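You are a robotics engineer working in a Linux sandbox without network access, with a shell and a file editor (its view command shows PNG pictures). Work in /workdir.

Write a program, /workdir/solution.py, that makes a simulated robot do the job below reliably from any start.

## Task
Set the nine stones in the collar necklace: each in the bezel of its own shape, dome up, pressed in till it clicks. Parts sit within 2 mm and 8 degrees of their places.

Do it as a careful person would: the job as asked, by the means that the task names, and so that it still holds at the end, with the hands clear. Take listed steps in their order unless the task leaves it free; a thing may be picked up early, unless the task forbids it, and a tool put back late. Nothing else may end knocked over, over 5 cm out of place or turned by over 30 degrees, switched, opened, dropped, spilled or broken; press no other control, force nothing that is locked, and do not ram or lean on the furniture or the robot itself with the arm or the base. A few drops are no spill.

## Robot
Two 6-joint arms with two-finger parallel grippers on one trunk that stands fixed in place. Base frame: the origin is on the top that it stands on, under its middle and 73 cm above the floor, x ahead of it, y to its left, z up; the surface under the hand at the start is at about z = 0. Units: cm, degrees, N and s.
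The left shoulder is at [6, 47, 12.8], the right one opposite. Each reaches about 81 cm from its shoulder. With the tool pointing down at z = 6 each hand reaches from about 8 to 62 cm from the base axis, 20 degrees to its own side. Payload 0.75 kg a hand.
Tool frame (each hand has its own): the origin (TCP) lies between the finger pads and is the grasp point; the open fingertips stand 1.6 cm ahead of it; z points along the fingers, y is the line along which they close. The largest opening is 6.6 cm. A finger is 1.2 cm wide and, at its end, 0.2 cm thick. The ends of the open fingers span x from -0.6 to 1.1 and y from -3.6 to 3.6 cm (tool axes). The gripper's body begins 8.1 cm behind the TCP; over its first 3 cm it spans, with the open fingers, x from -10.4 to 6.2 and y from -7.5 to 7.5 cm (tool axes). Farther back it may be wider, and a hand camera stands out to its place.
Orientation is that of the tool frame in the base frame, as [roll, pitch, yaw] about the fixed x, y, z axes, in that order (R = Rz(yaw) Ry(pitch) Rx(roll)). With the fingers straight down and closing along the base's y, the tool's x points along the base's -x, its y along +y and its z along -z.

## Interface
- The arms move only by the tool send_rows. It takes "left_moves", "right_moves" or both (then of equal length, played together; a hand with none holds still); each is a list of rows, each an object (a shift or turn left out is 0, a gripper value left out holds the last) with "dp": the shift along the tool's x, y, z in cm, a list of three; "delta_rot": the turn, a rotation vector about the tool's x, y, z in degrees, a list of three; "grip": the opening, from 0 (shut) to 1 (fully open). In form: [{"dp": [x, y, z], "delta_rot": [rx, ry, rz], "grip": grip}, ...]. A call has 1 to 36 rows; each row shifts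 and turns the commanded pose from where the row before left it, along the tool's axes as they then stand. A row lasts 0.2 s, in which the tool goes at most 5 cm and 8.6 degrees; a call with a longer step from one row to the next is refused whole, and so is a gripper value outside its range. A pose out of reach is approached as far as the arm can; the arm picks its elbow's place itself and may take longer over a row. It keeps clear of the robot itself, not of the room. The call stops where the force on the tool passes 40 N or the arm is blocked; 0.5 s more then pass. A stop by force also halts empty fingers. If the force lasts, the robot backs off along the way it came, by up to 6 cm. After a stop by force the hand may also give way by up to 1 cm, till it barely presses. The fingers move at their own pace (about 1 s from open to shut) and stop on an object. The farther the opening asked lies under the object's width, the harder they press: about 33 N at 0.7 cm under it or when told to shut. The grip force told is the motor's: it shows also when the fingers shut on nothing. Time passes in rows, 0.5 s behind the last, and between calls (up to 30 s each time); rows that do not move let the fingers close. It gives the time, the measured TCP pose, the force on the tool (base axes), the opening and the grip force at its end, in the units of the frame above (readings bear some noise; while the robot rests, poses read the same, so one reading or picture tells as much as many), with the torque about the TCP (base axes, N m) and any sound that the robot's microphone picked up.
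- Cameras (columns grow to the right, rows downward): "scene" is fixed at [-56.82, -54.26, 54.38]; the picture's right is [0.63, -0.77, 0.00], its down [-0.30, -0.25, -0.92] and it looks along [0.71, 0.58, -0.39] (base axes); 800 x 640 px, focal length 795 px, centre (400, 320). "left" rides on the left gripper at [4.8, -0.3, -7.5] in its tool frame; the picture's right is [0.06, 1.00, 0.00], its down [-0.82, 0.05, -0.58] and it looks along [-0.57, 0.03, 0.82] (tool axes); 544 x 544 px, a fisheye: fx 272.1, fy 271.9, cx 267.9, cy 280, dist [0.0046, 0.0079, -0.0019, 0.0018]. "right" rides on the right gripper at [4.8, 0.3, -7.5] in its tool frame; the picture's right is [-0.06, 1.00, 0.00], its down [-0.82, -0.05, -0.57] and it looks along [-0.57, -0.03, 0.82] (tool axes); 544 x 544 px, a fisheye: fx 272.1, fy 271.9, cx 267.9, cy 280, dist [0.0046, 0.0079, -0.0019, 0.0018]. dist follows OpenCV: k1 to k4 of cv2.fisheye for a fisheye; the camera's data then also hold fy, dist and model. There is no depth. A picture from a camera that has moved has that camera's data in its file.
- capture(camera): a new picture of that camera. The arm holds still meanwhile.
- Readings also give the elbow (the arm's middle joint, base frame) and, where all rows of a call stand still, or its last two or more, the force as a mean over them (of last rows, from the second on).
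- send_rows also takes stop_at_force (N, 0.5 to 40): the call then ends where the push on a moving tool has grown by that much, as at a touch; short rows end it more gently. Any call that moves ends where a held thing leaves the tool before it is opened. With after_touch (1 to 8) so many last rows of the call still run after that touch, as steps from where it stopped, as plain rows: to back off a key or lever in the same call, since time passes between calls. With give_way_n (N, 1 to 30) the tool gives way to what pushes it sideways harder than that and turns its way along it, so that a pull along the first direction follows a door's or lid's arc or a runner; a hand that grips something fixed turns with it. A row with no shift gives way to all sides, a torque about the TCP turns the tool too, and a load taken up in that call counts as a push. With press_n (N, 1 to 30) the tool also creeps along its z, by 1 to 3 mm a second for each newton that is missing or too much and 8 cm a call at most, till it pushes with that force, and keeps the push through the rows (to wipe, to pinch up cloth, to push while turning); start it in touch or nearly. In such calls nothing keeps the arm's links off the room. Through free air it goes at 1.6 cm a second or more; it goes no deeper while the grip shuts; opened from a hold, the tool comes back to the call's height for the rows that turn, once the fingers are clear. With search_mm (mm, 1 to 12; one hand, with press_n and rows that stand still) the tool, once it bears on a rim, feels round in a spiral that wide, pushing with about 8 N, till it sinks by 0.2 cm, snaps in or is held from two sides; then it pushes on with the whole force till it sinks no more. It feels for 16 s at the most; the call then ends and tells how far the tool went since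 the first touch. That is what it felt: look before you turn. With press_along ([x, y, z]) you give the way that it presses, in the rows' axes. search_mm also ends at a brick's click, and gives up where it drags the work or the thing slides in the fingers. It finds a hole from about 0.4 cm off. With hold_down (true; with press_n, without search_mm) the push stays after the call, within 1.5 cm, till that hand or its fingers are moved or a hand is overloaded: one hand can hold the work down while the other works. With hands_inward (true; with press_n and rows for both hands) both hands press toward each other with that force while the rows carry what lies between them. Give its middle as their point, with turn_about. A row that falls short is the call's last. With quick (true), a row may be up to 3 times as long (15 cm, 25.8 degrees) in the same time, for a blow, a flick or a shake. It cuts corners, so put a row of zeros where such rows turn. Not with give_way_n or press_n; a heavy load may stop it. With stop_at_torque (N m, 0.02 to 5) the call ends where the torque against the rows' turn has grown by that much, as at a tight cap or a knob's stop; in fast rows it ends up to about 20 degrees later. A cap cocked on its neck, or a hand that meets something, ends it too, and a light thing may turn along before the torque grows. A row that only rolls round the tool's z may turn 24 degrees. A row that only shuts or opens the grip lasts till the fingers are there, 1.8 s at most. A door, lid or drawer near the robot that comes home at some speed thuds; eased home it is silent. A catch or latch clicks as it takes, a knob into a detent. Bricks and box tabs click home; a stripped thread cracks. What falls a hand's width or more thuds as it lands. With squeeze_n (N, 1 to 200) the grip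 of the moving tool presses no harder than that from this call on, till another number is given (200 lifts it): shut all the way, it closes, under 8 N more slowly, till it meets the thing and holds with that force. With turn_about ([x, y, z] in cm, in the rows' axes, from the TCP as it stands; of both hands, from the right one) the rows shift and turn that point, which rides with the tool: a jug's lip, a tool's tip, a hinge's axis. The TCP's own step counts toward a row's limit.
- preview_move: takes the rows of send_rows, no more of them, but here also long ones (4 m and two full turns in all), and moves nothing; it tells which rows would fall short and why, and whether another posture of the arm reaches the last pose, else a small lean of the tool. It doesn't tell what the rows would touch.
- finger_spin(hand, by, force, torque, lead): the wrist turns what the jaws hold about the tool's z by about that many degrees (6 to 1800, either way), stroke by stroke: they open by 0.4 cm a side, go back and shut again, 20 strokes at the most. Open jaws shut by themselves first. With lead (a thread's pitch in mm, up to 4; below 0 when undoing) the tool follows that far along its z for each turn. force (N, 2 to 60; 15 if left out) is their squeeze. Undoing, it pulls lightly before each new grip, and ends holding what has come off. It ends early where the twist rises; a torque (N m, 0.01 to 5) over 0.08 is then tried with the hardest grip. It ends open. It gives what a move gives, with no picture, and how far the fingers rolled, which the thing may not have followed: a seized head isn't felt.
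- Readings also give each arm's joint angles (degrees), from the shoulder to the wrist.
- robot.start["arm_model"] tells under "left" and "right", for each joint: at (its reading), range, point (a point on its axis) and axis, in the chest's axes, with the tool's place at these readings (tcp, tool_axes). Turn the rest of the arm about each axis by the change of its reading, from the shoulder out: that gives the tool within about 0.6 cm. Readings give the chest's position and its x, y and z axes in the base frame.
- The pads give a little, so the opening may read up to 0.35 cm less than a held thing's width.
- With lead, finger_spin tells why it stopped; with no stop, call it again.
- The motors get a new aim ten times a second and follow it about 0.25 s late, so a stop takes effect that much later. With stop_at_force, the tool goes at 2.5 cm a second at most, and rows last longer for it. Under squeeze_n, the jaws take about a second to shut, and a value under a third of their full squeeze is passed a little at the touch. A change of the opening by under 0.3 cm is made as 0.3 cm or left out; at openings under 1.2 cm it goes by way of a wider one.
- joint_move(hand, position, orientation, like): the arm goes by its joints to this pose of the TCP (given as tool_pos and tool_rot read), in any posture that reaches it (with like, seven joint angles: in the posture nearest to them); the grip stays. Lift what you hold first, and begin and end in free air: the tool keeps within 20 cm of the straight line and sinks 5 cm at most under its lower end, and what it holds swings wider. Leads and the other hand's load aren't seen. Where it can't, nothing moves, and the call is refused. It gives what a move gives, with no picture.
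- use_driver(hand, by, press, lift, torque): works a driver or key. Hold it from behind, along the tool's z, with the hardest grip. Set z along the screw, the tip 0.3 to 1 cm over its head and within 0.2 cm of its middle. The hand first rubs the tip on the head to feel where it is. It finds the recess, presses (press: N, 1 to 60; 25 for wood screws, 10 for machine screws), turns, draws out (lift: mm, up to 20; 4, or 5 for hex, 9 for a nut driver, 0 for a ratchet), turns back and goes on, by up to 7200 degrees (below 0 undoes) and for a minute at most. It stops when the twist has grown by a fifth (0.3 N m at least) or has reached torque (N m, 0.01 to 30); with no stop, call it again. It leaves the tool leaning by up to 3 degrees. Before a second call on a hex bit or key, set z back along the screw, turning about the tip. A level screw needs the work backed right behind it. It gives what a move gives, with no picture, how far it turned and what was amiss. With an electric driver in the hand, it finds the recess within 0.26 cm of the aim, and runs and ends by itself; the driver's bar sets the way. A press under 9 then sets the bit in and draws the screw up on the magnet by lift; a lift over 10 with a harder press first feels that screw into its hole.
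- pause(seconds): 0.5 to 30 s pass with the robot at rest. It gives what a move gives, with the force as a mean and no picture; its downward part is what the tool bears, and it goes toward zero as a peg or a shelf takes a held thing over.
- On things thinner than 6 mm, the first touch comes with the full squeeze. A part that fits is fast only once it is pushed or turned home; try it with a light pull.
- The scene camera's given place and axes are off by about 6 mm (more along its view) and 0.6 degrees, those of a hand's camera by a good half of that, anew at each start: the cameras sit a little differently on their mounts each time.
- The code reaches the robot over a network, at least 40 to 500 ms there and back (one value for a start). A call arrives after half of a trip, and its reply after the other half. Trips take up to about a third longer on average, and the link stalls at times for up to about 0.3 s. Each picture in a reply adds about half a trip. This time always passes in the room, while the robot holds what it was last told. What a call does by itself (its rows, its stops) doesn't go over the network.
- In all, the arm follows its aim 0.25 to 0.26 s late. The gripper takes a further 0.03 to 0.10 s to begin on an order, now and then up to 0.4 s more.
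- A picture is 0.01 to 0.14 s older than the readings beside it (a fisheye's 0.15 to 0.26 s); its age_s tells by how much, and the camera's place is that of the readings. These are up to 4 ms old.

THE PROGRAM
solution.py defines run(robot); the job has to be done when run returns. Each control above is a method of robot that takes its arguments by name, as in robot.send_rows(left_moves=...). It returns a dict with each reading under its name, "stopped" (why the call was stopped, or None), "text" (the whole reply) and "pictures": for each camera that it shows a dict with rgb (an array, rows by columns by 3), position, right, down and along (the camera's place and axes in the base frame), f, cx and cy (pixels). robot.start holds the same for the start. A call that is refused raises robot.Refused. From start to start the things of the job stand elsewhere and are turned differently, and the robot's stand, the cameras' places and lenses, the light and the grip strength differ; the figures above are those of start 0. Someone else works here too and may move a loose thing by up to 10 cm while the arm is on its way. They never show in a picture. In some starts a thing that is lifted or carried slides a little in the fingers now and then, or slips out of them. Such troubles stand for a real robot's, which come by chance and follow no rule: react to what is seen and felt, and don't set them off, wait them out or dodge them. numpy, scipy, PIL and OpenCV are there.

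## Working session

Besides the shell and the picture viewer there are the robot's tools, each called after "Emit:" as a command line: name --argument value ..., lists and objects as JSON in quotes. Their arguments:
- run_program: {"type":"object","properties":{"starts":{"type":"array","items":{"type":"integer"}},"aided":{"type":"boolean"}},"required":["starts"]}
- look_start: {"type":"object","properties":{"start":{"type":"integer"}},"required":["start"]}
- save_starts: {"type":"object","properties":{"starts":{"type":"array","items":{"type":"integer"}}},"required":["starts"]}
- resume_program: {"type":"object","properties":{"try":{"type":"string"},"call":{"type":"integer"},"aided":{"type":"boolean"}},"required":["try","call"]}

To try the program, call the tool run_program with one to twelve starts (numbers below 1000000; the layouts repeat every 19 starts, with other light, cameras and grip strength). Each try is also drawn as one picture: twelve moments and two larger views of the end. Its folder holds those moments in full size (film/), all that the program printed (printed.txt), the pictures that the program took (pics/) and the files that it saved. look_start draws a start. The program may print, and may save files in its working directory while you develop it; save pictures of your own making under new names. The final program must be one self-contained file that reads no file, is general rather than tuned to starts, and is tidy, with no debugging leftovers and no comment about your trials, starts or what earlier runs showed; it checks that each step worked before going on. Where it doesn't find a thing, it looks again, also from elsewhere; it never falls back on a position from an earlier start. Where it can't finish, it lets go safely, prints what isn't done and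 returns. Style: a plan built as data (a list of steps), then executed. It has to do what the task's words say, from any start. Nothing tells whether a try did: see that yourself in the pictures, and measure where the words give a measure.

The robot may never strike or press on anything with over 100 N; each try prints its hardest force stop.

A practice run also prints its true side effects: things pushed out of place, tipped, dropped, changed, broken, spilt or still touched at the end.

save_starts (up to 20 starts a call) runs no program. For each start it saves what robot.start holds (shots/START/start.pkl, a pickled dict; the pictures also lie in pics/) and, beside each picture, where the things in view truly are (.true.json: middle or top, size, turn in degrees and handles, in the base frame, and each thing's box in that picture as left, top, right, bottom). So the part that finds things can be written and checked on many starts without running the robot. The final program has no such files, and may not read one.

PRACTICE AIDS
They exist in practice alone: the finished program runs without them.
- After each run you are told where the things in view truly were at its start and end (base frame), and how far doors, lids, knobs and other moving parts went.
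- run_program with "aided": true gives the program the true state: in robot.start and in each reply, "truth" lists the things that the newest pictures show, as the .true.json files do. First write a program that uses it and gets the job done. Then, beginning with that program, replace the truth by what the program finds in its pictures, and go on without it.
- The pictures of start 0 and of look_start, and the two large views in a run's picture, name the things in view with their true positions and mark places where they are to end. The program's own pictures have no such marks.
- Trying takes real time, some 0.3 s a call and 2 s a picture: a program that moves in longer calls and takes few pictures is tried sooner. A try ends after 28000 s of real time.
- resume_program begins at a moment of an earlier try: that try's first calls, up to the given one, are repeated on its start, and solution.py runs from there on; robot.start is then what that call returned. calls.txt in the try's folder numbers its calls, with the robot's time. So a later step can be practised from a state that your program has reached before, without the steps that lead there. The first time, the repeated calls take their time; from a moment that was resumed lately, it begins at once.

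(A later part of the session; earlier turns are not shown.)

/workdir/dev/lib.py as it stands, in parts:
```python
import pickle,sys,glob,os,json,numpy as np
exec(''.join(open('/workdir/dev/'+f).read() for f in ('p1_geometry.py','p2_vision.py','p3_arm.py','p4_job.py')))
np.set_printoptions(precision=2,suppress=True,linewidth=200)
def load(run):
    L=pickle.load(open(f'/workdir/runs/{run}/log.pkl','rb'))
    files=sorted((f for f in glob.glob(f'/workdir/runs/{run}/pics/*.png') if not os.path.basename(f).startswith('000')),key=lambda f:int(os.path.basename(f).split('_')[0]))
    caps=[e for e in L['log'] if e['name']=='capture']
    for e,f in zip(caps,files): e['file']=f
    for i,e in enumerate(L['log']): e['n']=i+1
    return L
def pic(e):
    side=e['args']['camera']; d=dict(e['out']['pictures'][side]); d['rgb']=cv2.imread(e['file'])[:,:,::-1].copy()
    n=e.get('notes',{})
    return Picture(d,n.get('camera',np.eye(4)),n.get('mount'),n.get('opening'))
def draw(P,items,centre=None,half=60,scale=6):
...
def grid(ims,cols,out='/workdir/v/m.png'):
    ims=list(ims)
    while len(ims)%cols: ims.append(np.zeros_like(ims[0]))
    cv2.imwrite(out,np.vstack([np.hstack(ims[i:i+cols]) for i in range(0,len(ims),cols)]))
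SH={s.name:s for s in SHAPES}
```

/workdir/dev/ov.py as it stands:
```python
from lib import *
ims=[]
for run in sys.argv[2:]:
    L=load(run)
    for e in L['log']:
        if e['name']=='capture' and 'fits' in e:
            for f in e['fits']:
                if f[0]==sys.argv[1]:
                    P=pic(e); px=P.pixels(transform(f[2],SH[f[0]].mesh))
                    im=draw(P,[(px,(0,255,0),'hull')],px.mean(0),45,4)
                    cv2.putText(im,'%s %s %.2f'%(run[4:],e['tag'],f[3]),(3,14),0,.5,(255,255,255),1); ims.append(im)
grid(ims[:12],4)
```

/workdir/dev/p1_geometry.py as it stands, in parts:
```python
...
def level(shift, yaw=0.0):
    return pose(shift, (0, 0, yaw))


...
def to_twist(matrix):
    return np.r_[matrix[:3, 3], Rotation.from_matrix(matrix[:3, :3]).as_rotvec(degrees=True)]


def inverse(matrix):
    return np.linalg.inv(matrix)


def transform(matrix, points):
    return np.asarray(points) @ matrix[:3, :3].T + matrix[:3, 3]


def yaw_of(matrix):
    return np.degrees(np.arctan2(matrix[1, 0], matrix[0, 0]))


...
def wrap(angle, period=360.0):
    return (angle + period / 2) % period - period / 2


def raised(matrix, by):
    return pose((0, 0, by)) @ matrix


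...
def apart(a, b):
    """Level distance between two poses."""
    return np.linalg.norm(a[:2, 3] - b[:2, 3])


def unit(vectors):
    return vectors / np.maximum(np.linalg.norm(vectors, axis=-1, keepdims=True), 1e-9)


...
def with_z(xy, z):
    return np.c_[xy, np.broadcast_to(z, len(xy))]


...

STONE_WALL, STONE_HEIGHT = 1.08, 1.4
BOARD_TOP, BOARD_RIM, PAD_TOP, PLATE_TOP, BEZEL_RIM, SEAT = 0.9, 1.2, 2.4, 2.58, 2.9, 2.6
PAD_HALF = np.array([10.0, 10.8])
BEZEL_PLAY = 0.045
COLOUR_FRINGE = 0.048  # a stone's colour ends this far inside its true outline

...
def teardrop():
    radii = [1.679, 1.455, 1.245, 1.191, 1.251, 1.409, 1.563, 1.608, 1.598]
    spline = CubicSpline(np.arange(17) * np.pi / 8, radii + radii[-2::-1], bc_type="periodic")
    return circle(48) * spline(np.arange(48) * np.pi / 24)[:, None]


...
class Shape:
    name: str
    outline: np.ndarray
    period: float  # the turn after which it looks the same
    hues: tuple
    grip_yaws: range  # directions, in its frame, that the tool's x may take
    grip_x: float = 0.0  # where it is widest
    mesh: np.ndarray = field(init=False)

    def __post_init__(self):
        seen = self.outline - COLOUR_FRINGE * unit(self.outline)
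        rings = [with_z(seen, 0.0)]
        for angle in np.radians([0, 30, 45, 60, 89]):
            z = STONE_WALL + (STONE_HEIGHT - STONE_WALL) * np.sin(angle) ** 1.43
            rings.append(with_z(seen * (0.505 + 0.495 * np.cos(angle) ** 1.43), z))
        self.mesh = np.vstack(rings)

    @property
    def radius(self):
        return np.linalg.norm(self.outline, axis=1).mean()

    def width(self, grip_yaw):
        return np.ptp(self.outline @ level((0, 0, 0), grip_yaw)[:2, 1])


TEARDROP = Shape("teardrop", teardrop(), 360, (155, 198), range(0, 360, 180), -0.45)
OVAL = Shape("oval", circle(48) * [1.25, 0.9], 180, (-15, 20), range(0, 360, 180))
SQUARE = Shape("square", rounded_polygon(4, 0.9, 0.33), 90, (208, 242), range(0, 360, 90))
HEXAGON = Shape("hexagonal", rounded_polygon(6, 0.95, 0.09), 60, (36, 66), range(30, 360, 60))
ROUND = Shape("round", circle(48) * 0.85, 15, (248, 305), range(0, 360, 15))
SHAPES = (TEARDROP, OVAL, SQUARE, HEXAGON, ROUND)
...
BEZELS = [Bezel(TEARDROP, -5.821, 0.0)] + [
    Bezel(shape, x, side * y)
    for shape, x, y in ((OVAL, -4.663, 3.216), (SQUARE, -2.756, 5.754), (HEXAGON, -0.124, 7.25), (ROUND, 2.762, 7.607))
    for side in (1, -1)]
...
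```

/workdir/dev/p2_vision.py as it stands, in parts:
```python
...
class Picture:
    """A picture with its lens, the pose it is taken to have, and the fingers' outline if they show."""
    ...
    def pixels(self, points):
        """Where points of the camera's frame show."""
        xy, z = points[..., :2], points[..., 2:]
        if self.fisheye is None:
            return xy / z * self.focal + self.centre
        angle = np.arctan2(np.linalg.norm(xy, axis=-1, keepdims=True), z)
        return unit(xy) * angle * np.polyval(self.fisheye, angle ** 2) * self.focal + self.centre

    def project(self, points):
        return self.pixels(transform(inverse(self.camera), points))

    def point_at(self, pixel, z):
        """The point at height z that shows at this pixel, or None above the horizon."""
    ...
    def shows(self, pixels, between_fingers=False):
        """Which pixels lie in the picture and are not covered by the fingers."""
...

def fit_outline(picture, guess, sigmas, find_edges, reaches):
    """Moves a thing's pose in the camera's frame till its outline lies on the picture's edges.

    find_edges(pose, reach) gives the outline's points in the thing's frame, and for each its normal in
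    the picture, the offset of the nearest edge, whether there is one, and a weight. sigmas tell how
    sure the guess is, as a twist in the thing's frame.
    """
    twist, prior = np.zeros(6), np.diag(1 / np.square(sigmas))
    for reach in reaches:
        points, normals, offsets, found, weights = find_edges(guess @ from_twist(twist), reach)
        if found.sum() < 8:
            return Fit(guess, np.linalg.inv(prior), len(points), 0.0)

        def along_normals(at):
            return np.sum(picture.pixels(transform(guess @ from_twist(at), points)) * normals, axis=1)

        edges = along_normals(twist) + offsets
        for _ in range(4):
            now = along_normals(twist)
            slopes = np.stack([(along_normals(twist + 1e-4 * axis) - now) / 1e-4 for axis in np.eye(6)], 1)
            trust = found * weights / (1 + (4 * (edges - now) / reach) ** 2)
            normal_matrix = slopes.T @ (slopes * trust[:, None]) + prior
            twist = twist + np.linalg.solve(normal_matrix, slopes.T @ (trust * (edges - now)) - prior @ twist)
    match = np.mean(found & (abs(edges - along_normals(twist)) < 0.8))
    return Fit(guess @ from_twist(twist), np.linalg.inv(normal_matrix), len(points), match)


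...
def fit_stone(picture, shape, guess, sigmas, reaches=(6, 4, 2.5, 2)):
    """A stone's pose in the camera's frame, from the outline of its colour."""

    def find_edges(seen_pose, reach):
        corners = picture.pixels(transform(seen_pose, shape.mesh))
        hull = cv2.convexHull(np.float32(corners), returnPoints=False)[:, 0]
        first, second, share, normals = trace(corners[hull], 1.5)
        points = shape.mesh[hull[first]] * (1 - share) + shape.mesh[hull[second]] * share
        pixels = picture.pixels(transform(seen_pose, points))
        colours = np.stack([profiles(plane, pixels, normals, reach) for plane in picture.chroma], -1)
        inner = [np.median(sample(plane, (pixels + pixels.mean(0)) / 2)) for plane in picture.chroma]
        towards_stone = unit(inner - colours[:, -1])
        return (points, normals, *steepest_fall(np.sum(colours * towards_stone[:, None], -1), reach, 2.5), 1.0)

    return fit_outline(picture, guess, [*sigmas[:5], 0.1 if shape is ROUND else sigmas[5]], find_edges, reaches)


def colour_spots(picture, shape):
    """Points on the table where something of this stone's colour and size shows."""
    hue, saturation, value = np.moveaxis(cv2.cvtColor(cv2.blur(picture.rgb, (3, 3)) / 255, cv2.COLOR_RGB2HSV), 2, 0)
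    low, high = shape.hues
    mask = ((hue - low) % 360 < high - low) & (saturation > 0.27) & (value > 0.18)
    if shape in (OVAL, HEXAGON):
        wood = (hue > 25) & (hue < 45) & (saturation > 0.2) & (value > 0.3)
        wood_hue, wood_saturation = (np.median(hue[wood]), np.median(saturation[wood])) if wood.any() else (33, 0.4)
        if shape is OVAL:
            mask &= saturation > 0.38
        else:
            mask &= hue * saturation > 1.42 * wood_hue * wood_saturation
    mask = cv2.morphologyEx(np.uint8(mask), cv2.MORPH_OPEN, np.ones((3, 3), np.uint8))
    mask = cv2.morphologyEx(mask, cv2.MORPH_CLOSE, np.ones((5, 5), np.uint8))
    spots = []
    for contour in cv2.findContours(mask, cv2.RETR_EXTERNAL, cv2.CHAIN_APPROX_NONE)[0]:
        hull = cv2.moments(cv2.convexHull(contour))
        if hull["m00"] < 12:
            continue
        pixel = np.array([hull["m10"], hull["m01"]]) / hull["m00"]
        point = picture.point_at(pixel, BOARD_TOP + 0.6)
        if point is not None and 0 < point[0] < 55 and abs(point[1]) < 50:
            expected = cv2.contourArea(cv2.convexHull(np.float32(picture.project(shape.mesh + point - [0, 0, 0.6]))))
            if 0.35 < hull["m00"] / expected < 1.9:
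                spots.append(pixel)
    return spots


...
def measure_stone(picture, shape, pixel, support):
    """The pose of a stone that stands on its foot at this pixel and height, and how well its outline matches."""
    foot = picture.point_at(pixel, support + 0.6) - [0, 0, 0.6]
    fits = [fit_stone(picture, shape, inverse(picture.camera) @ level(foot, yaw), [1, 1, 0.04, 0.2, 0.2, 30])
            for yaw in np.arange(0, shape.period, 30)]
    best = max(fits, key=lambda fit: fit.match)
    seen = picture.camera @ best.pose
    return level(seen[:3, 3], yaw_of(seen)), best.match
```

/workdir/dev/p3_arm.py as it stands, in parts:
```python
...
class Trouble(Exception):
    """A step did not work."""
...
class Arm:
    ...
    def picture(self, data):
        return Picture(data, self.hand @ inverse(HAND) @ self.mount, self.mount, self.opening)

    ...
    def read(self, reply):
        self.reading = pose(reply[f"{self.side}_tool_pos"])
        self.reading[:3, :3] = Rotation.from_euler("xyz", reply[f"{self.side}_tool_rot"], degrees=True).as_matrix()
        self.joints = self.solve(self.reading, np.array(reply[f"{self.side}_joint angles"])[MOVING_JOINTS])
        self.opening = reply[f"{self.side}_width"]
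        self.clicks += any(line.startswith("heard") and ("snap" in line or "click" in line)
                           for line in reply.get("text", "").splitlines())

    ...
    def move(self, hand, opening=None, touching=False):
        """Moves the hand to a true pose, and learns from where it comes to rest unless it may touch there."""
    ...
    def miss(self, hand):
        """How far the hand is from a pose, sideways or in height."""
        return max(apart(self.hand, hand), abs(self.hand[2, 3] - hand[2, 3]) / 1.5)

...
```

View /workdir/v/m.png

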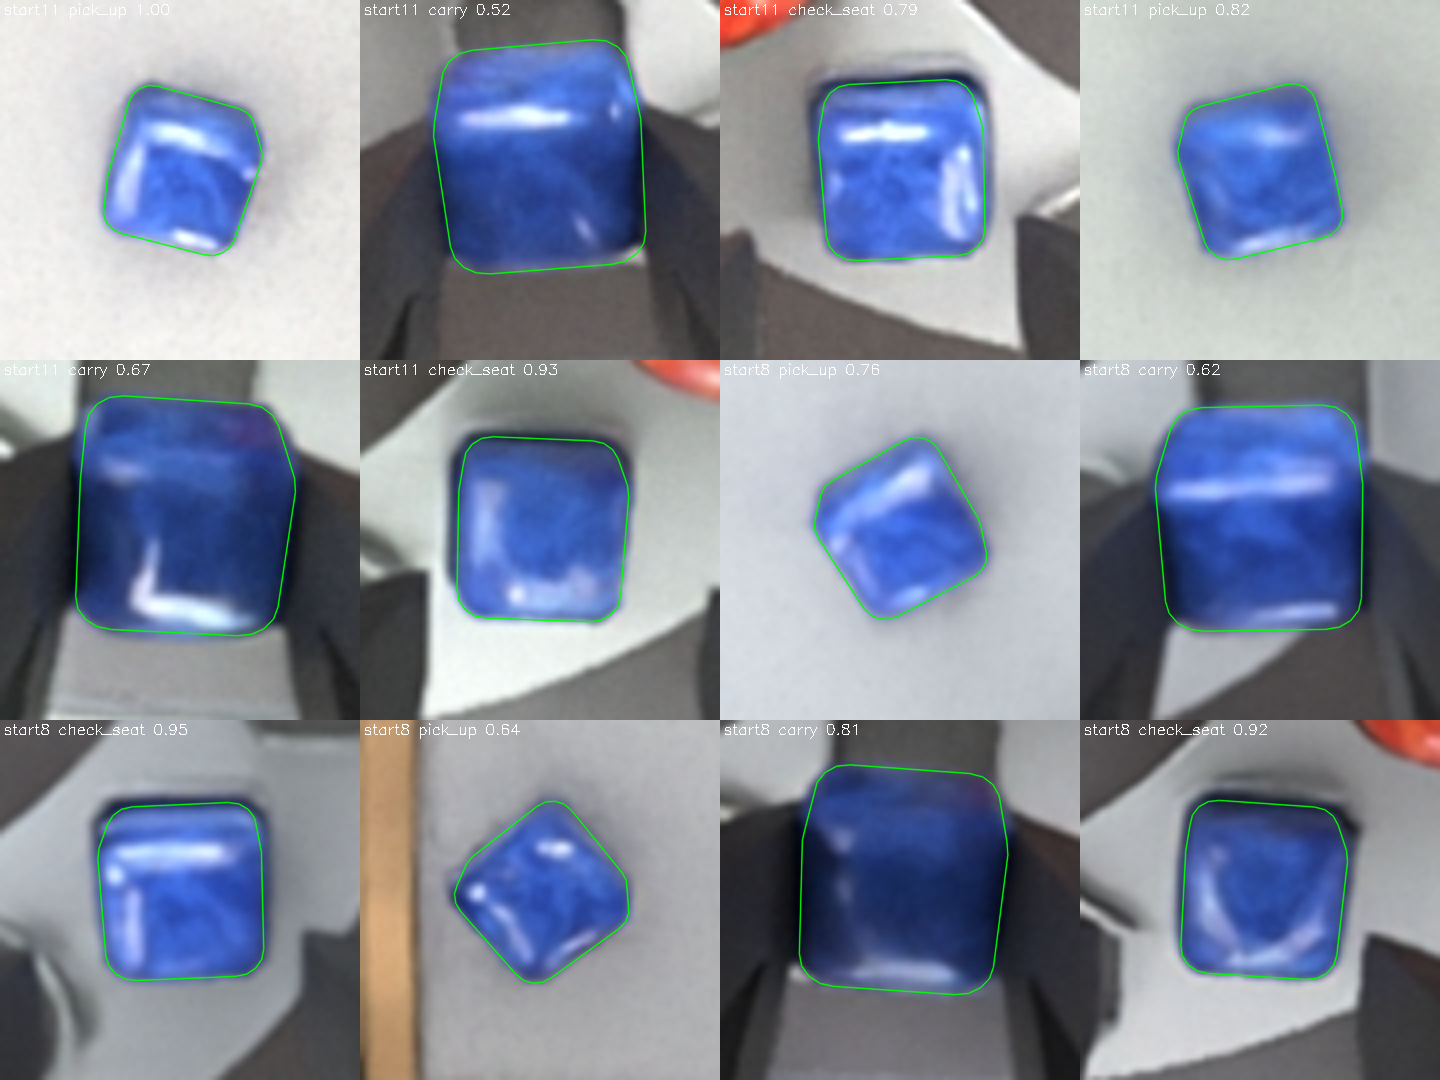

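```bash
cd /workdir/dev; cat > inh2.py <<'E'
from lib import *
D=[]
for run in sorted(os.listdir('../runs')):
    if run[:3] not in ('015','016'): continue
    L=load(run); C=None
    for e in [dict(out=L['start'])]+L['log']:
        cs=[t for t in e['out'].get('truth',[]) if 'collar' in t['name']]
        if cs: C=np.array(cs[0]['centre']); break
    for i,e in enumerate(L['log']):
        n=e.get('notes',{})
        if e['name']=='capture' and e['tag']=='carry' and n.get('held') is not None:
            f=e['fits'][0]; N=n['necklace']
            S=inverse(N)@n['hand']@n['held']; mid=transform(S,[0,0,.7])
            cam=S@inverse(f[2])
            t=min((t for t in e['out']['truth'] if f[0] in t['name']),key=lambda t:np.linalg.norm(np.array(t['centre'])-[C[0],C[1],0]-mid))
            tr=np.array(t['centre'])-[C[0],C[1],0]; H=(inverse(N)@n['hand'])[:3,:3]
            D.append((run,f[0],pic(e),f[1],cam,tr,H))
print(len(D))
def ev(sig):
    R=[]
    for run,sh,P,guess,cam,tr,H in D:
        # sigmas in hand frame ~ isotropic xy
        fit=fit_stone(P,SH[sh],guess,sig,(12,8,6,4,2.5,2))
        g=H.T@(transform(cam@guess,[0,0,.7])-tr)
        R.append(np.r_[H.T@(transform(cam@fit.pose,[0,0,.7])-tr),g,fit.match])
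    return np.array(R)
for sig in ([.4,.3,.04,.7,1,5],[.1,.1,.04,.7,1,5],[.1,.1,.07,.7,1,5],[.1,.1,.12,.7,1,5],[.06,.06,.12,.7,1,5],[.05,.05,.05,.7,1,5],[.3,.3,.2,.7,1,5],[.1,.1,.12,2,2,5]):
    R=ev(sig); s=R[:,5]>.2
    print(sig,'plain mean',R[~s,:3].mean(0).round(3),'std',R[~s,:3].std(0).round(3),'max',abs(R[~s,:3]).max(0).round(2),'slid',R[s][:,[0,2]].round(2).tolist(),'minmatch %.2f'%R[:,6].min())
    print('     ',[(k[:3],R[np.array([d[1]==k for d in D])&~s][:,[0,2]].mean(0).round(2).tolist()) for k in SH])
print('guess',R[~s,3:6].mean(0),R[~s,3:6].std(0),abs(R[~s,3:6]).max(0))
E
time python3 inh2.py
```

```text
166
[0.4, 0.3, 0.04, 0.7, 1, 5] plain mean [-0.04 -0.01 -0.  ] std [0.05 0.05 0.05] max [0.16 0.15 0.17] slid [[0.07, 0.24], [0.06, 0.23], [0.07, 0.22], [0.07, 0.23]] minmatch 0.52
      [('tea', [-0.02, 0.02]), ('ova', [0.01, 0.01]), ('squ', [-0.03, -0.01]), ('hex', [-0.05, 0.03]), ('rou', [-0.08, -0.04])]
[0.1, 0.1, 0.04, 0.7, 1, 5] plain mean [-0.04 -0.01 -0.  ] std [0.05 0.05 0.05] max [0.15 0.15 0.16] slid [[0.06, 0.23], [0.06, 0.23], [0.06, 0.22], [0.07, 0.22]] minmatch 0.54
      [('tea', [-0.02, 0.02]), ('ova', [0.01, 0.01]), ('squ', [-0.03, -0.01]), ('hex', [-0.05, 0.03]), ('rou', [-0.08, -0.04])]
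[0.1, 0.1, 0.07, 0.7, 1, 5] plain mean [-0.04 -0.01 -0.01] std [0.05 0.05 0.06] max [0.16 0.15 0.16] slid [[-0.01, 0.11], [0.02, 0.16], [0.03, 0.15], [0.05, 0.18]] minmatch 0.58
      [('tea', [-0.02, 0.01]), ('ova', [0.01, 0.01]), ('squ', [-0.04, -0.02]), ('hex', [-0.04, 0.04]), ('rou', [-0.09, -0.06])]
[0.1, 0.1, 0.12, 0.7, 1, 5] plain mean [-0.04 -0.01 -0.01] std [0.06 0.05 0.06] max [0.16 0.15 0.18] slid [[-0.05, 0.04], [0.0, 0.12], [0.0, 0.1], [0.03, 0.14]] minmatch 0.58
      [('tea', [-0.03, 0.01]), ('ova', [0.01, 0.01]), ('squ', [-0.04, -0.03]), ('hex', [-0.04, 0.04]), ('rou', [-0.1, -0.07])]
[0.06, 0.06, 0.12, 0.7, 1, 5] plain mean [-0.04 -0.01 -0.01] std [0.06 0.05 0.06] max [0.16 0.15 0.17] slid [[-0.05, 0.04], [-0.0, 0.11], [0.0, 0.1], [0.03, 0.14]] minmatch 0.58
      [('tea', [-0.03, 0.01]), ('ova', [0.01, 0.01]), ('squ', [-0.04, -0.02]), ('hex', [-0.04, 0.04]), ('rou', [-0.1, -0.07])]
[0.05, 0.05, 0.05, 0.7, 1, 5] plain mean [-0.04 -0.01 -0.  ] std [0.05 0.05 0.05] max [0.15 0.15 0.14] slid [[0.02, 0.16], [0.04, 0.19], [0.04, 0.18], [0.06, 0.2]] minmatch 0.57
      [('tea', [-0.02, 0.01]), ('ova', [0.01, 0.01]), ('squ', [-0.03, -0.01]), ('hex', [-0.04, 0.03]), ('rou', [-0.09, -0.04])]
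[0.3, 0.3, 0.2, 0.7, 1, 5] plain mean [-0.04 -0.01 -0.02] std [0.06 0.05 0.07] max [0.17 0.15 0.2 ] slid [[-0.06, 0.01], [-0.01, 0.1], [-0.01, 0.08], [0.03, 0.13]] minmatch 0.58
      [('tea', [-0.03, 0.01]), ('ova', [0.01, 0.0]), ('squ', [-0.04, -0.04]), ('hex', [-0.04, 0.05]), ('rou', [-0.11, -0.09])]
[0.1, 0.1, 0.12, 2, 2, 5] plain mean [-0.04 -0.01 -0.01] std [0.06 0.05 0.06] max [0.17 0.14 0.18] slid [[-0.04, 0.05], [0.01, 0.13], [0.0, 0.1], [0.03, 0.14]] minmatch 0.61
      [('tea', [-0.02, 0.0]), ('ova', [0.02, 0.01]), ('squ', [-0.04, -0.03]), ('hex', [-0.04, 0.04]), ('rou', [-0.1, -0.08])]
guess [-0.03 -0.    0.  ] [0.06 0.05 0.06] [0.24 0.17 0.21]
real	0m55.042s
user	0m52.082s
sys	0m1.471s
```

```bash
cd /workdir/dev; python3 collect.py $(cd ../runs; ls -d 015_* 016_*); cat > fitmesh2.py <<'E'
from lib import *
D=pickle.load(open('mesh.pkl','rb'))
for d in D:
    P=Picture.__new__(Picture); P.__dict__.update(d['P']); d['Pic']=P
def mesh(sh,p):
    fr,wall,top,foot=p; seen=sh.outline-fr*unit(sh.outline)
    rings=[with_z(seen,foot)]
    for a in np.radians([0,30,45,60,89]):
        rings.append(with_z(seen*(.505+.495*np.cos(a)**1.43),wall+(top-wall)*np.sin(a)**1.43))
    return np.vstack(rings)
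def one(d,M,sig):
    seen=inverse(d['cam'])@d['T']; P=d['Pic']
    c=P.pixels(transform(seen,M)); r=(d['px']*d['nrm']).sum(1)-(c@d['nrm'].T).max(0)
    c0=P.pixels(transform(seen,[[0,0,.7],[.01,0,.7],[0,.01,.7],[0,0,.71]])); J=d['nrm']@((c0[1:]-c0[0])/.01).T
    w=np.full(len(r),0.35); A=np.vstack([J*w[:,None],np.eye(3)/sig]); b=np.r_[np.clip(r,-6,6)*w,0,0,0]
    x=np.linalg.lstsq(A,b,rcond=None)[0]
    return b-A@x,x
P0=np.array([.048,1.08,1.4,0.])
for name,sh in SH.items():
    E=[d for d in D if d['shape']==name]
    def res(p,free,full=False):
        q=P0.copy(); q[free]=p; M=mesh(sh,q)
        o=[one(d,M,0.04 if d['tag']=='carry' else 0.1) for d in E]
        return o if full else np.concatenate([x[0] for x in o])
    print(name,len(E),'cost0 %.0f'%optimize.least_squares(lambda p:res(P0[:1],[0]),[0.],loss='soft_l1',f_scale=.5,max_nfev=1).cost)
    for free in ([0],[0,1],[0,1,3],[0,1,2,3]):
        r=optimize.least_squares(res,P0[free]+.001,args=(free,),loss='soft_l1',f_scale=.5,x_scale=.1,max_nfev=15)
        q=P0.copy(); q[free]=r.x; o=res(r.x,free,True)
        print('  ',np.round(q,3).tolist(),'cost %.0f'%r.cost,[np.mean([(d['cam'][:3,:3].T@d['T'][:3,:3]@x[1]) for d,x in zip(E,o) if d['tag']==tag],0).round(2).tolist() for tag in ('carry','pick_up')])
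E
python3 fitmesh2.py; python3 ov.py round 016_start6 015_start8
```

```text
241
teardrop 30 cost0 33
   [0.047, 1.08, 1.4, 0.0] cost 32 [[0.01, 0.0, 0.0], [0.04, -0.0, -0.0]]
   [0.054, 1.11, 1.4, 0.0] cost 32 [[0.01, -0.0, -0.0], [0.04, -0.01, -0.0]]
   [0.053, 1.116, 1.4, 0.027] cost 32 [[0.01, -0.01, -0.0], [0.04, -0.01, -0.0]]
   [0.053, 1.116, 1.394, 0.027] cost 32 [[0.01, -0.01, -0.0], [0.04, -0.01, -0.0]]
oval 55 cost0 54
   [0.046, 1.08, 1.4, 0.0] cost 54 [[0.01, -0.02, -0.0], [-0.02, 0.03, 0.01]]
   [0.047, 1.084, 1.4, 0.0] cost 54 [[0.01, -0.02, -0.0], [-0.02, 0.03, 0.01]]
   [0.053, 1.071, 1.4, -0.075] cost 52 [[0.01, -0.01, -0.0], [-0.01, 0.04, 0.01]]
   [0.053, 1.071, 1.401, -0.075] cost 52 [[0.01, -0.01, -0.0], [-0.01, 0.04, 0.01]]
square 52 cost0 83
   [0.059, 1.08, 1.4, 0.0] cost 76 [[0.0, 0.02, 0.0], [0.04, 0.04, 0.01]]
   [0.072, 1.131, 1.4, 0.0] cost 74 [[0.0, 0.01, 0.0], [0.04, 0.03, 0.01]]
   [0.069, 1.148, 1.4, 0.049] cost 73 [[0.0, -0.0, -0.0], [0.04, 0.02, 0.01]]
   [0.045, 0.985, 1.667, 0.117] cost 64 [[0.0, -0.01, -0.0], [0.04, 0.04, 0.01]]
hexagonal 52 cost0 57
   [0.046, 1.08, 1.4, 0.0] cost 57 [[-0.01, 0.05, 0.01], [-0.01, 0.02, 0.0]]
   [0.066, 1.166, 1.4, 0.0] cost 51 [[-0.01, 0.03, 0.0], [-0.01, -0.0, 0.0]]
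   [0.055, 1.194, 1.4, 0.133] cost 45 [[-0.01, 0.0, 0.0], [-0.01, -0.02, -0.01]]
   [0.055, 1.194, 1.07, 0.133] cost 45 [[-0.01, 0.0, 0.0], [-0.01, -0.02, -0.01]]
round 52 cost0 74
   [0.059, 1.08, 1.4, 0.0] cost 68 [[-0.0, 0.05, 0.01], [-0.01, 0.05, 0.02]]
   [0.083, 1.201, 1.4, 0.0] cost 58 [[-0.0, 0.02, 0.0], [-0.01, 0.03, 0.01]]
   [0.071, 1.22, 1.4, 0.132] cost 51 [[-0.0, -0.0, -0.0], [-0.01, 0.02, 0.0]]
   [0.063, 1.151, 1.655, 0.156] cost 48 [[-0.0, -0.0, -0.0], [-0.01, 0.02, 0.01]]
```

View /workdir/v/m.png

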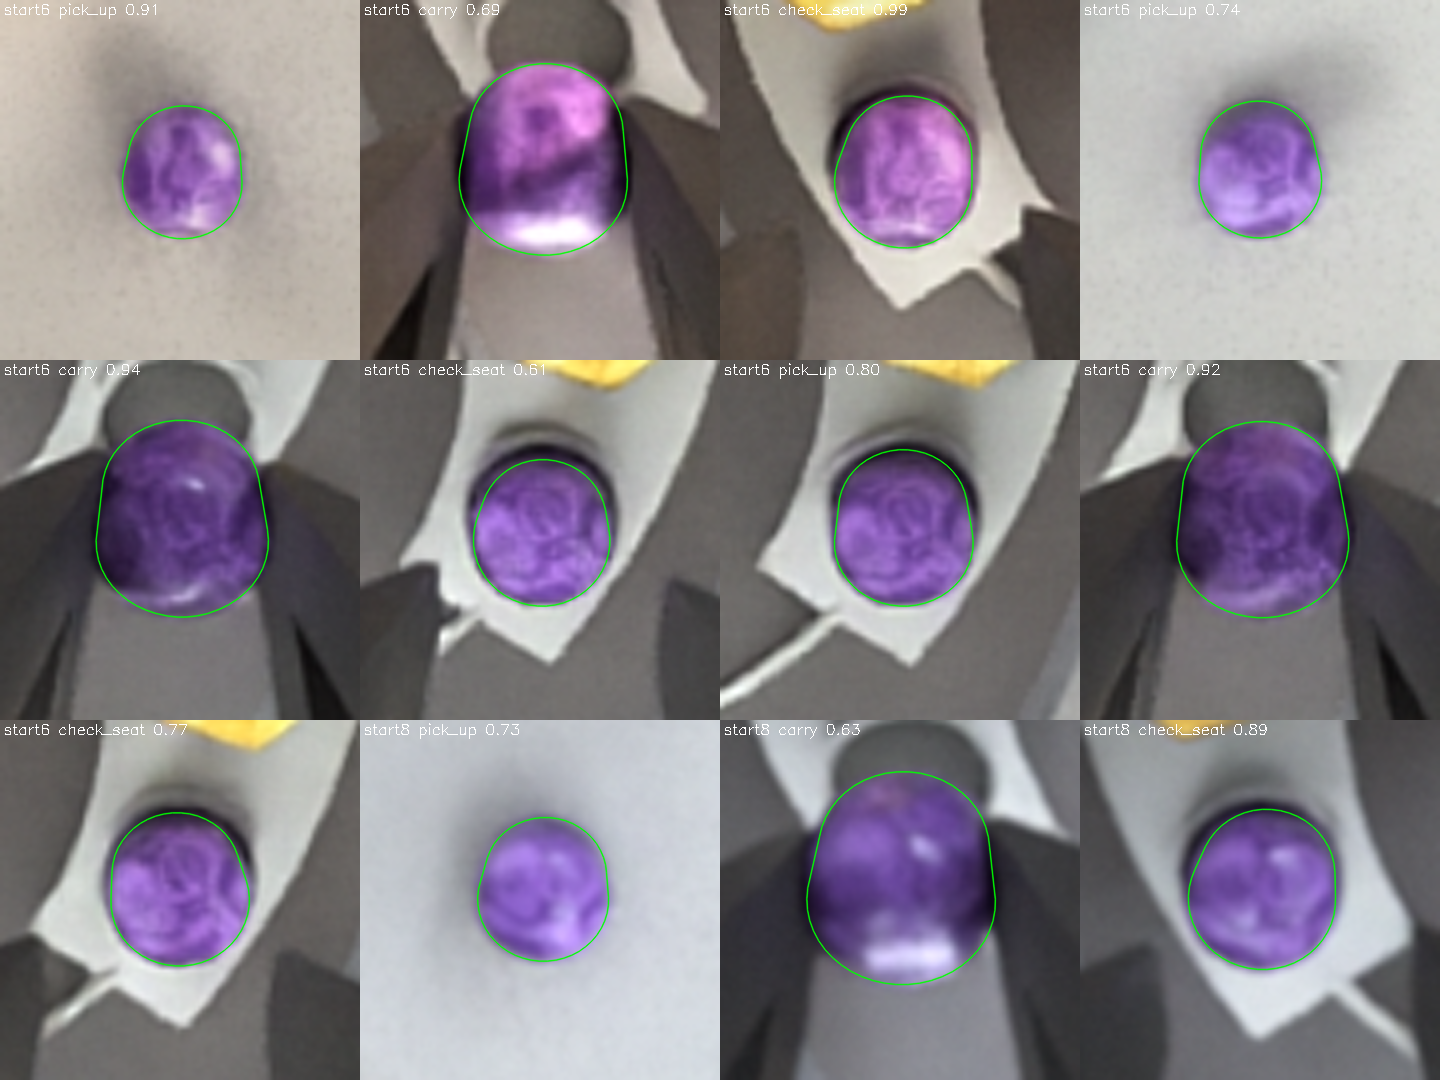

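```bash
cd /workdir/dev; mkdir -p old; cp p[1-4]_*.py old/; python3 - <<'E'
import re
def sub(f,a,b,n=1):
    s=open(f).read(); assert s.count(a)==n,(f,a,s.count(a)); open(f,'w').write(s.replace(a,b))
g='p1_geometry.py'
sub(g,"STONE_WALL, STONE_HEIGHT = 1.08, 1.4\n","STONE_HEIGHT = 1.4\n")
sub(g,"COLOUR_FRINGE = 0.048 ","COLOUR_FRINGE = 0.058 ")
sub(g,"""    hues: tuple
""","""    wall: tuple  # the heights between which its side shows upright
    hues: tuple
""")
sub(g,"""        rings = [with_z(seen, 0.0)]
        for angle in np.radians([0, 30, 45, 60, 89]):
            z = STONE_WALL + (STONE_HEIGHT - STONE_WALL) * np.sin(angle) ** 1.43
""","""        low, high = self.wall
        rings = [with_z(seen, low)]
        for angle in np.radians([0, 30, 45, 60, 89]):
            z = high + (STONE_HEIGHT - high) * np.sin(angle) ** 1.43
""")
sub(g,'teardrop(), 360, (155','teardrop(), 360, (0.02, 1.13), (155')
sub(g,'[1.25, 0.9], 180, (-15','[1.25, 0.9], 180, (0.0, 1.11), (-15')
sub(g,'0.9, 0.33), 90, (208','0.9, 0.33), 90, (0.06, 1.13), (208')
sub(g,'0.95, 0.09), 60, (36','0.95, 0.09), 60, (0.13, 1.2), (36')
sub(g,'* 0.85, 15, (248','* 0.85, 15, (0.15, 1.2), (248')
v='p2_vision.py'
sub(v,"def fit_outline(picture, guess, sigmas, find_edges, reaches):","def fit_outline(picture, guess, sigmas, find_edges, reaches, blur=0.8):")
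sub(v,"    sure the guess is, as a twist in the thing's frame.\n","    sure the guess is, as a twist in the thing's frame; blur, how many pixels an edge may be off.\n")
sub(v,"< 0.8))","< blur))")
sub(v,"sigmas[5]], find_edges, reaches)","sigmas[5]], find_edges, reaches, 1.2)")
sub(v,"0 < point[0] < 55 and abs(point[1]) < 50","-8 < point[0] < 55 and abs(point[1]) < 52")
sub(v,'"""Points on the table where something','"""Pixels where something')
a='p3_arm.py'
sub(a,"""        for _ in range(4):
            self.move(raised(hand, 0.6))
            self.move(hand)
            if self.miss(hand) < within:
                return
        if self.miss(hand) > 3 * within:
            raise Trouble(""","""        for leeway in (1, 1.2, 1.5, 2, 2.5, 3):
            self.move(raised(hand, 0.6))
            self.move(hand)
            if self.miss(hand) < leeway * within:
                return
        raise Trouble(""")
E
cat > ev3.py <<'E'
from lib import *
import collections
R=collections.defaultdict(list); k=int(sys.argv[1])
for run in [r for r in sorted(os.listdir('../runs')) if r[:3] in ('015','016')][k::2]:
    L=load(run)
    N=[e['notes']['necklace'] for e in L['log'] if e.get('notes',{}).get('necklace') is not None][0]
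    C=np.array([t for e in L['log'] for t in e['out'].get('truth',[]) if 'collar' in t['name']][0]['centre'])*[1,1,0]
    for e in L['log']:
        if e['name']!='capture' or 'camera' not in e.get('notes',{}): continue
        P=pic(e); tag=e['tag']
        if tag=='check_seat':
            f=e['fits'][0]; fit=fit_stone(P,SH[f[0]],f[1],[.3,.3,.08,3,3,5]); off=inverse(f[1])@fit.pose
            R['seat '+f[0]].append(np.r_[fit.match,transform(off,[0,0,1])[:2],to_twist(off)[3:]])
        if tag=='carry':
            f=e['fits'][0]; fit=fit_stone(P,SH[f[0]],f[1],[.2,.2,.12,1.5,1.5,5],(12,8,6,4,2.5,2))
            S=inverse(N)@e['notes']['hand']@e['notes']['held']; cam=S@inverse(f[2]); mid=transform(cam@fit.pose,[0,0,.7])
            tr=min((np.array(t['centre'])-C for t in e['out']['truth'] if f[0] in t['name']),key=lambda c:np.linalg.norm(c-mid))
            R['hand '+f[0]].append(np.r_[fit.match,(inverse(N)@e['notes']['hand'])[:3,:3].T@(mid-tr)])
        if tag in('pick_up','inspect','find_stones'):
            for sh in SHAPES:
                tr=[transform(N,np.array(t['centre'])-C) for t in e['out']['truth'] if sh.name in t['name']]
                spots=colour_spots(P,sh)
                for px in spots:
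                    d=[np.linalg.norm(P.point_at(px,c[2])-c) for c in tr]
                    if not d or min(d)>2.5:
                        p=P.point_at(px,1.5); R['ghost '+sh.name].append(np.r_[measure_stone(P,sh,px,.9)[1],p[:2]])
                    elif tag=='pick_up' and 'fits' in e and e['fits'][0][0]==sh.name and np.linalg.norm(tr[np.argmin(d)][:2]-e['notes']['hand'][:2,3])<4:
                        c=tr[np.argmin(d)]; S,m=measure_stone(P,sh,px,c[2]-.7)
                        R['table '+sh.name].append(np.r_[m,e['notes']['hand'][:3,:3].T@(S[:3,3]+[0,0,.7]-c)])
                if tag=='inspect':
                    for b in BEZELS:
                        if b.shape is sh:
                            c=transform(N@b.seat,[0,0,.7]); R['inspect '+sh.name].append([min([np.linalg.norm(P.point_at(px,c[2])-c) for px in spots]+[9]),P.shows(P.project(c),True)])
pickle.dump(dict(R),open('ev3_%d.pkl'%k,'wb'))
E
export OMP_NUM_THREADS=1; time (python3 ev3.py 0 & python3 ev3.py 1; wait); python3 - <<'E'
import pickle,numpy as np
np.set_printoptions(precision=2,suppress=True,linewidth=200)
A,B=[pickle.load(open('/workdir/dev/ev3_%d.pkl'%k,'rb')) for k in (0,1)]
for k in sorted(set(A)|set(B)):
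    v=np.array(A.get(k,[])+B.get(k,[]),float)
    print(k,len(v),'mean',v.mean(0),'min',v.min(0),'max',v.max(0))
    if 'ghost' in k: print(v[np.argsort(-v[:,0])][:8].round(2).tolist())
E
```

```text
ghost square 4 mean [ 0.   -6.34  2.28] min [ 0.   -7.16 -0.04] max [ 0.   -5.06  3.46]
[[0.0, -6.03, -0.04], [0.0, -5.06, 3.46], [0.0, -7.16, 2.36], [0.0, -7.11, 3.33]]
hand hexagonal 36 mean [0.88 0.01 0.01 0.02] min [ 0.7  -0.06 -0.06 -0.06] max [1.   0.07 0.08 0.14]
hand oval 37 mean [ 0.95  0.03 -0.02  0.02] min [ 0.84 -0.06 -0.09 -0.07] max [1.   0.11 0.04 0.14]
hand round 37 mean [ 0.91 -0.04  0.   -0.08] min [ 0.8  -0.09 -0.09 -0.19] max [1.   0.03 0.06 0.01]
hand square 36 mean [ 0.84  0.   -0.01  0.  ] min [ 0.69 -0.12 -0.1  -0.11] max [0.95 0.09 0.12 0.17]
hand teardrop 20 mean [ 0.99 -0.   -0.03  0.  ] min [ 0.94 -0.12 -0.15 -0.08] max [1.   0.1  0.08 0.08]
inspect hexagonal 36 mean [0.13 1.  ] min [0.02 1.  ] max [0.29 1.  ]
inspect oval 36 mean [0.07 1.  ] min [0.02 1.  ] max [0.16 1.  ]
inspect round 36 mean [3.82 0.53] min [0.04 0.  ] max [9. 1.]
inspect square 36 mean [0.08 1.  ] min [0.02 1.  ] max [0.13 1.  ]
inspect teardrop 18 mean [0.15 1.  ] min [0.1 1. ] max [0.21 1.  ]
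seat hexagonal 36 mean [ 0.96 -0.03  0.01  0.18 -1.47 -0.39] min [ 0.78 -0.06 -0.07 -3.33 -3.59 -2.09] max [1.   0.02 0.11 2.81 1.93 0.81]
seat oval 36 mean [ 0.97  0.03 -0.   -0.04  1.43 -0.38] min [ 0.9  -0.02 -0.04 -3.55 -0.05 -4.83] max [1.   0.09 0.04 3.51 2.82 4.17]
seat round 37 mean [ 0.93 -0.02  0.    0.36 -3.87 -0.  ] min [ 0.77 -0.07 -0.04 -3.   -8.45 -0.  ] max [ 1.    0.02  0.05  5.05 -0.71  0.  ]
seat square 36 mean [ 0.94  0.    0.   -0.51 -0.08  0.1 ] min [ 0.83 -0.04 -0.1  -3.81 -1.84 -2.11] max [1.   0.05 0.1  3.59 2.92 1.87]
seat teardrop 18 mean [ 0.99  0.09  0.01 -0.67  5.05  0.44] min [ 0.91  0.01 -0.05 -2.51  1.3  -2.5 ] max [1.   0.17 0.06 2.31 8.17 1.37]
table hexagonal 36 mean [ 0.97  0.02  0.01 -0.01] min [ 0.46 -0.09 -0.18 -0.02] max [1.   0.09 0.18 0.02]
table oval 37 mean [ 0.99 -0.04  0.02 -0.  ] min [ 0.91 -0.23 -0.11 -0.03] max [1.   0.07 0.24 0.02]
table round 37 mean [ 0.9  -0.    0.02 -0.  ] min [ 0.68 -0.11 -0.05 -0.02] max [1.   0.09 0.1  0.01]
table square 36 mean [ 0.93 -0.01 -0.06 -0.01] min [ 0.74 -0.42 -0.32 -0.04] max [1.   0.33 0.12 0.02]
table teardrop 20 mean [ 0.99  0.02 -0.05 -0.01] min [ 0.96 -0.23 -0.22 -0.04] max [1.   0.18 0.06 0.07]
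real	0m22.046s
user	0m42.375s
sys	0m0.608s
```

```bash
cd /workdir/dev; sed -i 's/-8 < point\[0\]/-3 < point[0]/' p2_vision.py; cat > ev4.py <<'E'
from lib import *
ims=[]; cnt={}
for run in [r for r in sorted(os.listdir('../runs')) if r[:3] in ('015','016')]:
    L=load(run)
    for e in L['log']:
        if e['name']!='capture' or e['tag']!='pick_up' or 'fits' not in e: continue
        f=e['fits'][0]
        if f[0] not in('hexagonal','round'): continue
        P=pic(e); sh=SH[f[0]]; S0=P.camera@f[2]
        for px in colour_spots(P,sh):
            if np.linalg.norm(P.point_at(px,1.5)[:2]-P.camera[:2,3])>9: continue
            S,m=measure_stone(P,sh,px,S0[2,3])
            if m<.76 and apart(S,S0)<3:
                q=P.project(transform(S,sh.mesh)); im=draw(P,[(q,(0,255,0),'hull'),(px[None],(0,0,255),'p')],q.mean(0),45,3)
                cv2.putText(im,'%s #%d %.2f'%(run[4:],e['n'],m),(3,14),0,.5,(255,0,0),1); ims.append(im)
grid(ims[:8],4)
E
python3 ev4.py
```

```text
(no output)
```

View /workdir/v/m.png

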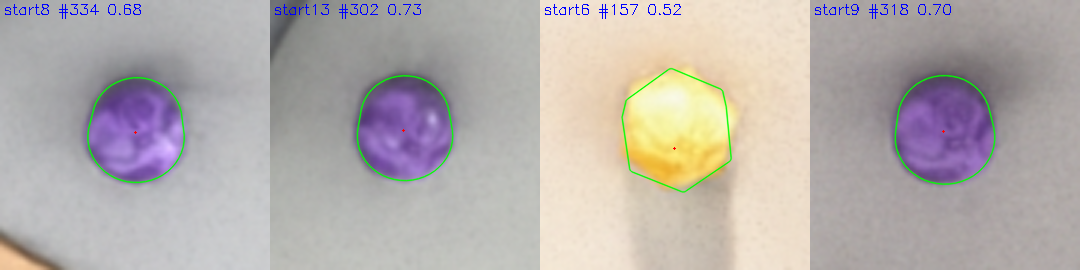

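```bash
cd /workdir/dev; python3 - <<'E'
def sub(f,a,b,n=1):
    s=open(f).read(); assert s.count(a)==n,(f,a,s.count(a)); open(f,'w').write(s.replace(a,b))
sub('p2_vision.py',"""    fits = [fit_stone(picture, shape, inverse(picture.camera) @ level(foot, yaw), [1, 1, 0.04, 0.2, 0.2, 30])
            for yaw in np.arange(0, shape.period, 30)]
    best = max(fits, key=lambda fit: fit.match)
    seen = picture.camera @ best.pose
    return level(seen[:3, 3], yaw_of(seen)), best.match
""","""    fits = []
    for first_yaw, reaches in ((0, (12, 8, 6, 4, 2.5, 2)), (15, (6, 4, 2.5, 2))):
        fits += [fit_stone(picture, shape, inverse(picture.camera) @ level(foot, first_yaw + yaw),
                           [1, 1, 0.04, 0.2, 0.2, 30], reaches) for yaw in np.arange(0, shape.period, 30)]
        best = max(fits, key=lambda fit: fit.match)
        seen = picture.camera @ best.pose
        foot[:2] = seen[:2, 3]
    return level(seen[:3, 3], yaw_of(seen)), best.match
""")
E
cat > ev5.py <<'E'
from lib import *
import time
R={}
for run in [r for r in sorted(os.listdir('../runs')) if r[:3] in ('015','016')]:
    L=load(run)
    N=[e['notes']['necklace'] for e in L['log'] if e.get('notes',{}).get('necklace') is not None][0]
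    for e in L['log']:
        if e['name']!='capture' or e['tag']!='pick_up' or 'fits' not in e: continue
        f=e['fits'][0]; P=pic(e); sh=SH[f[0]]; S0=P.camera@f[2]
        px=min(colour_spots(P,sh),key=lambda px:np.linalg.norm(P.point_at(px,S0[2,3]+.6)[:2]-S0[:2,3]))
        t0=time.time(); S,m=measure_stone(P,sh,px,S0[2,3]); t0=time.time()-t0
        t=min((t for t in e['out']['truth'] if f[0] in t['name']),key=lambda t:np.linalg.norm(np.array(t['centre'][:2])-S[:2,3]))
        yaw=[v for k,v in t.items() if k in('turn','yaw','turned')][0]
        R.setdefault(f[0],[]).append([m,apart(S,S0),wrap(yaw_of(S)-yaw_of(N)-yaw-90,sh.period),t0])
for k,v in R.items(): v=np.array(v); print(k,v.mean(0),v.std(0),v.min(0),v.max(0))
L=load('016_start6'); e=L['log'][156]; P=pic(e); cv2.imwrite('../v/m.png',np.uint8(P.rgb[...,::-1])); print(e['fits'][0][3])
E
python3 ev5.py
```

```text
teardrop [0.99 0.01 0.66 0.57] [0.02 0.01 1.29 0.03] [ 0.95  0.   -1.58  0.49] [1.   0.03 2.65 0.63]
oval [0.98 0.01 0.85 0.25] [0.06 0.01 2.18 0.02] [ 0.64  0.   -3.66  0.21] [1.   0.03 5.06 0.3 ]
square [ 0.93  0.01 -0.03  0.12] [0.06 0.01 1.1  0.01] [ 0.74  0.   -2.26  0.1 ] [1.   0.03 3.18 0.15]
hexagonal [ 0.98  0.04 -0.35  0.08] [0.03 0.   0.65 0.01] [ 0.87  0.03 -1.97  0.07] [1.   0.05 0.75 0.1 ]
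round [ 0.9   0.04 -0.23  0.04] [0.09 0.   3.89 0.  ] [ 0.68  0.03 -7.12  0.03] [1.   0.05 6.8  0.05]
0.8292682926829268
```

View /workdir/v/m.png

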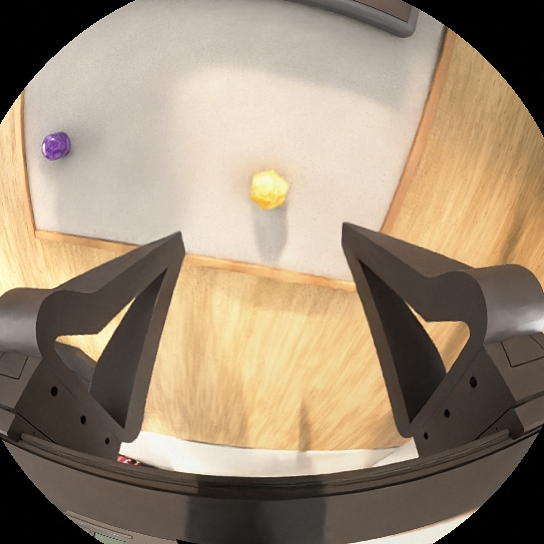

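```bash
cd /workdir/dev; cat > ev6.py <<'E'
from lib import *
ims=[]; tot={}; gh=[]
for run in [r for r in sorted(os.listdir('../runs')) if r[:3] in sys.argv[1:]]:
    L=load(run)
    N=[e['notes']['necklace'] for e in L['log'] if e.get('notes',{}).get('necklace') is not None][0]
    C=np.array([t for e in L['log'] for t in e['out'].get('truth',[]) if 'collar' in t['name']][0]['centre'])*[1,1,0]
    for e in L['log']:
        if e['name']!='capture' or 'camera' not in e.get('notes',{}) or e['tag']=='carry': continue
        P=pic(e)
        for sh in SHAPES:
            spots=colour_spots(P,sh); cs=[transform(N,np.array(t['centre'])-C) for t in e['out']['truth'] if sh.name in t['name']]
            for px in spots:
                if min([np.linalg.norm(P.point_at(px,c[2])-c) for c in cs]+[9])>3:
                    im=draw(P,[(px[None],(0,0,255),'p')],px,30,3); cv2.putText(im,'G %s %d %s'%(run[9:],e['n'],sh.name[:3]),(3,14),0,.5,(255,0,0),1); gh.append(im)
            for c in cs:
                q=P.project(sh.mesh+c-[0,0,.7])
                if not P.shows(q).all() or np.linalg.norm(c-P.camera[:3,3])>22: continue
                ok=min([np.linalg.norm(P.point_at(px,c[2])-c) for px in spots]+[9])<1.5
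                tot.setdefault(sh.name,[]).append(ok)
                if not ok:
                    im=draw(P,[(q.mean(0)[None],(0,0,255),'p')],q.mean(0),30,3); cv2.putText(im,'%s %d %s'%(run[9:],e['n'],sh.name[:3]),(3,14),0,.5,(255,0,0),1); ims.append(im)
print({k:(len(v),len(v)-sum(v)) for k,v in tot.items()},'ghosts',len(gh))
grid((ims+gh)[:32],8)
E
python3 ev6.py 015 016
```

```text
{'hexagonal': (109, np.int64(0)), 'round': (88, np.int64(0)), 'oval': (139, np.int64(0)), 'teardrop': (50, np.int64(0)), 'square': (177, np.int64(0))} ghosts 3
```

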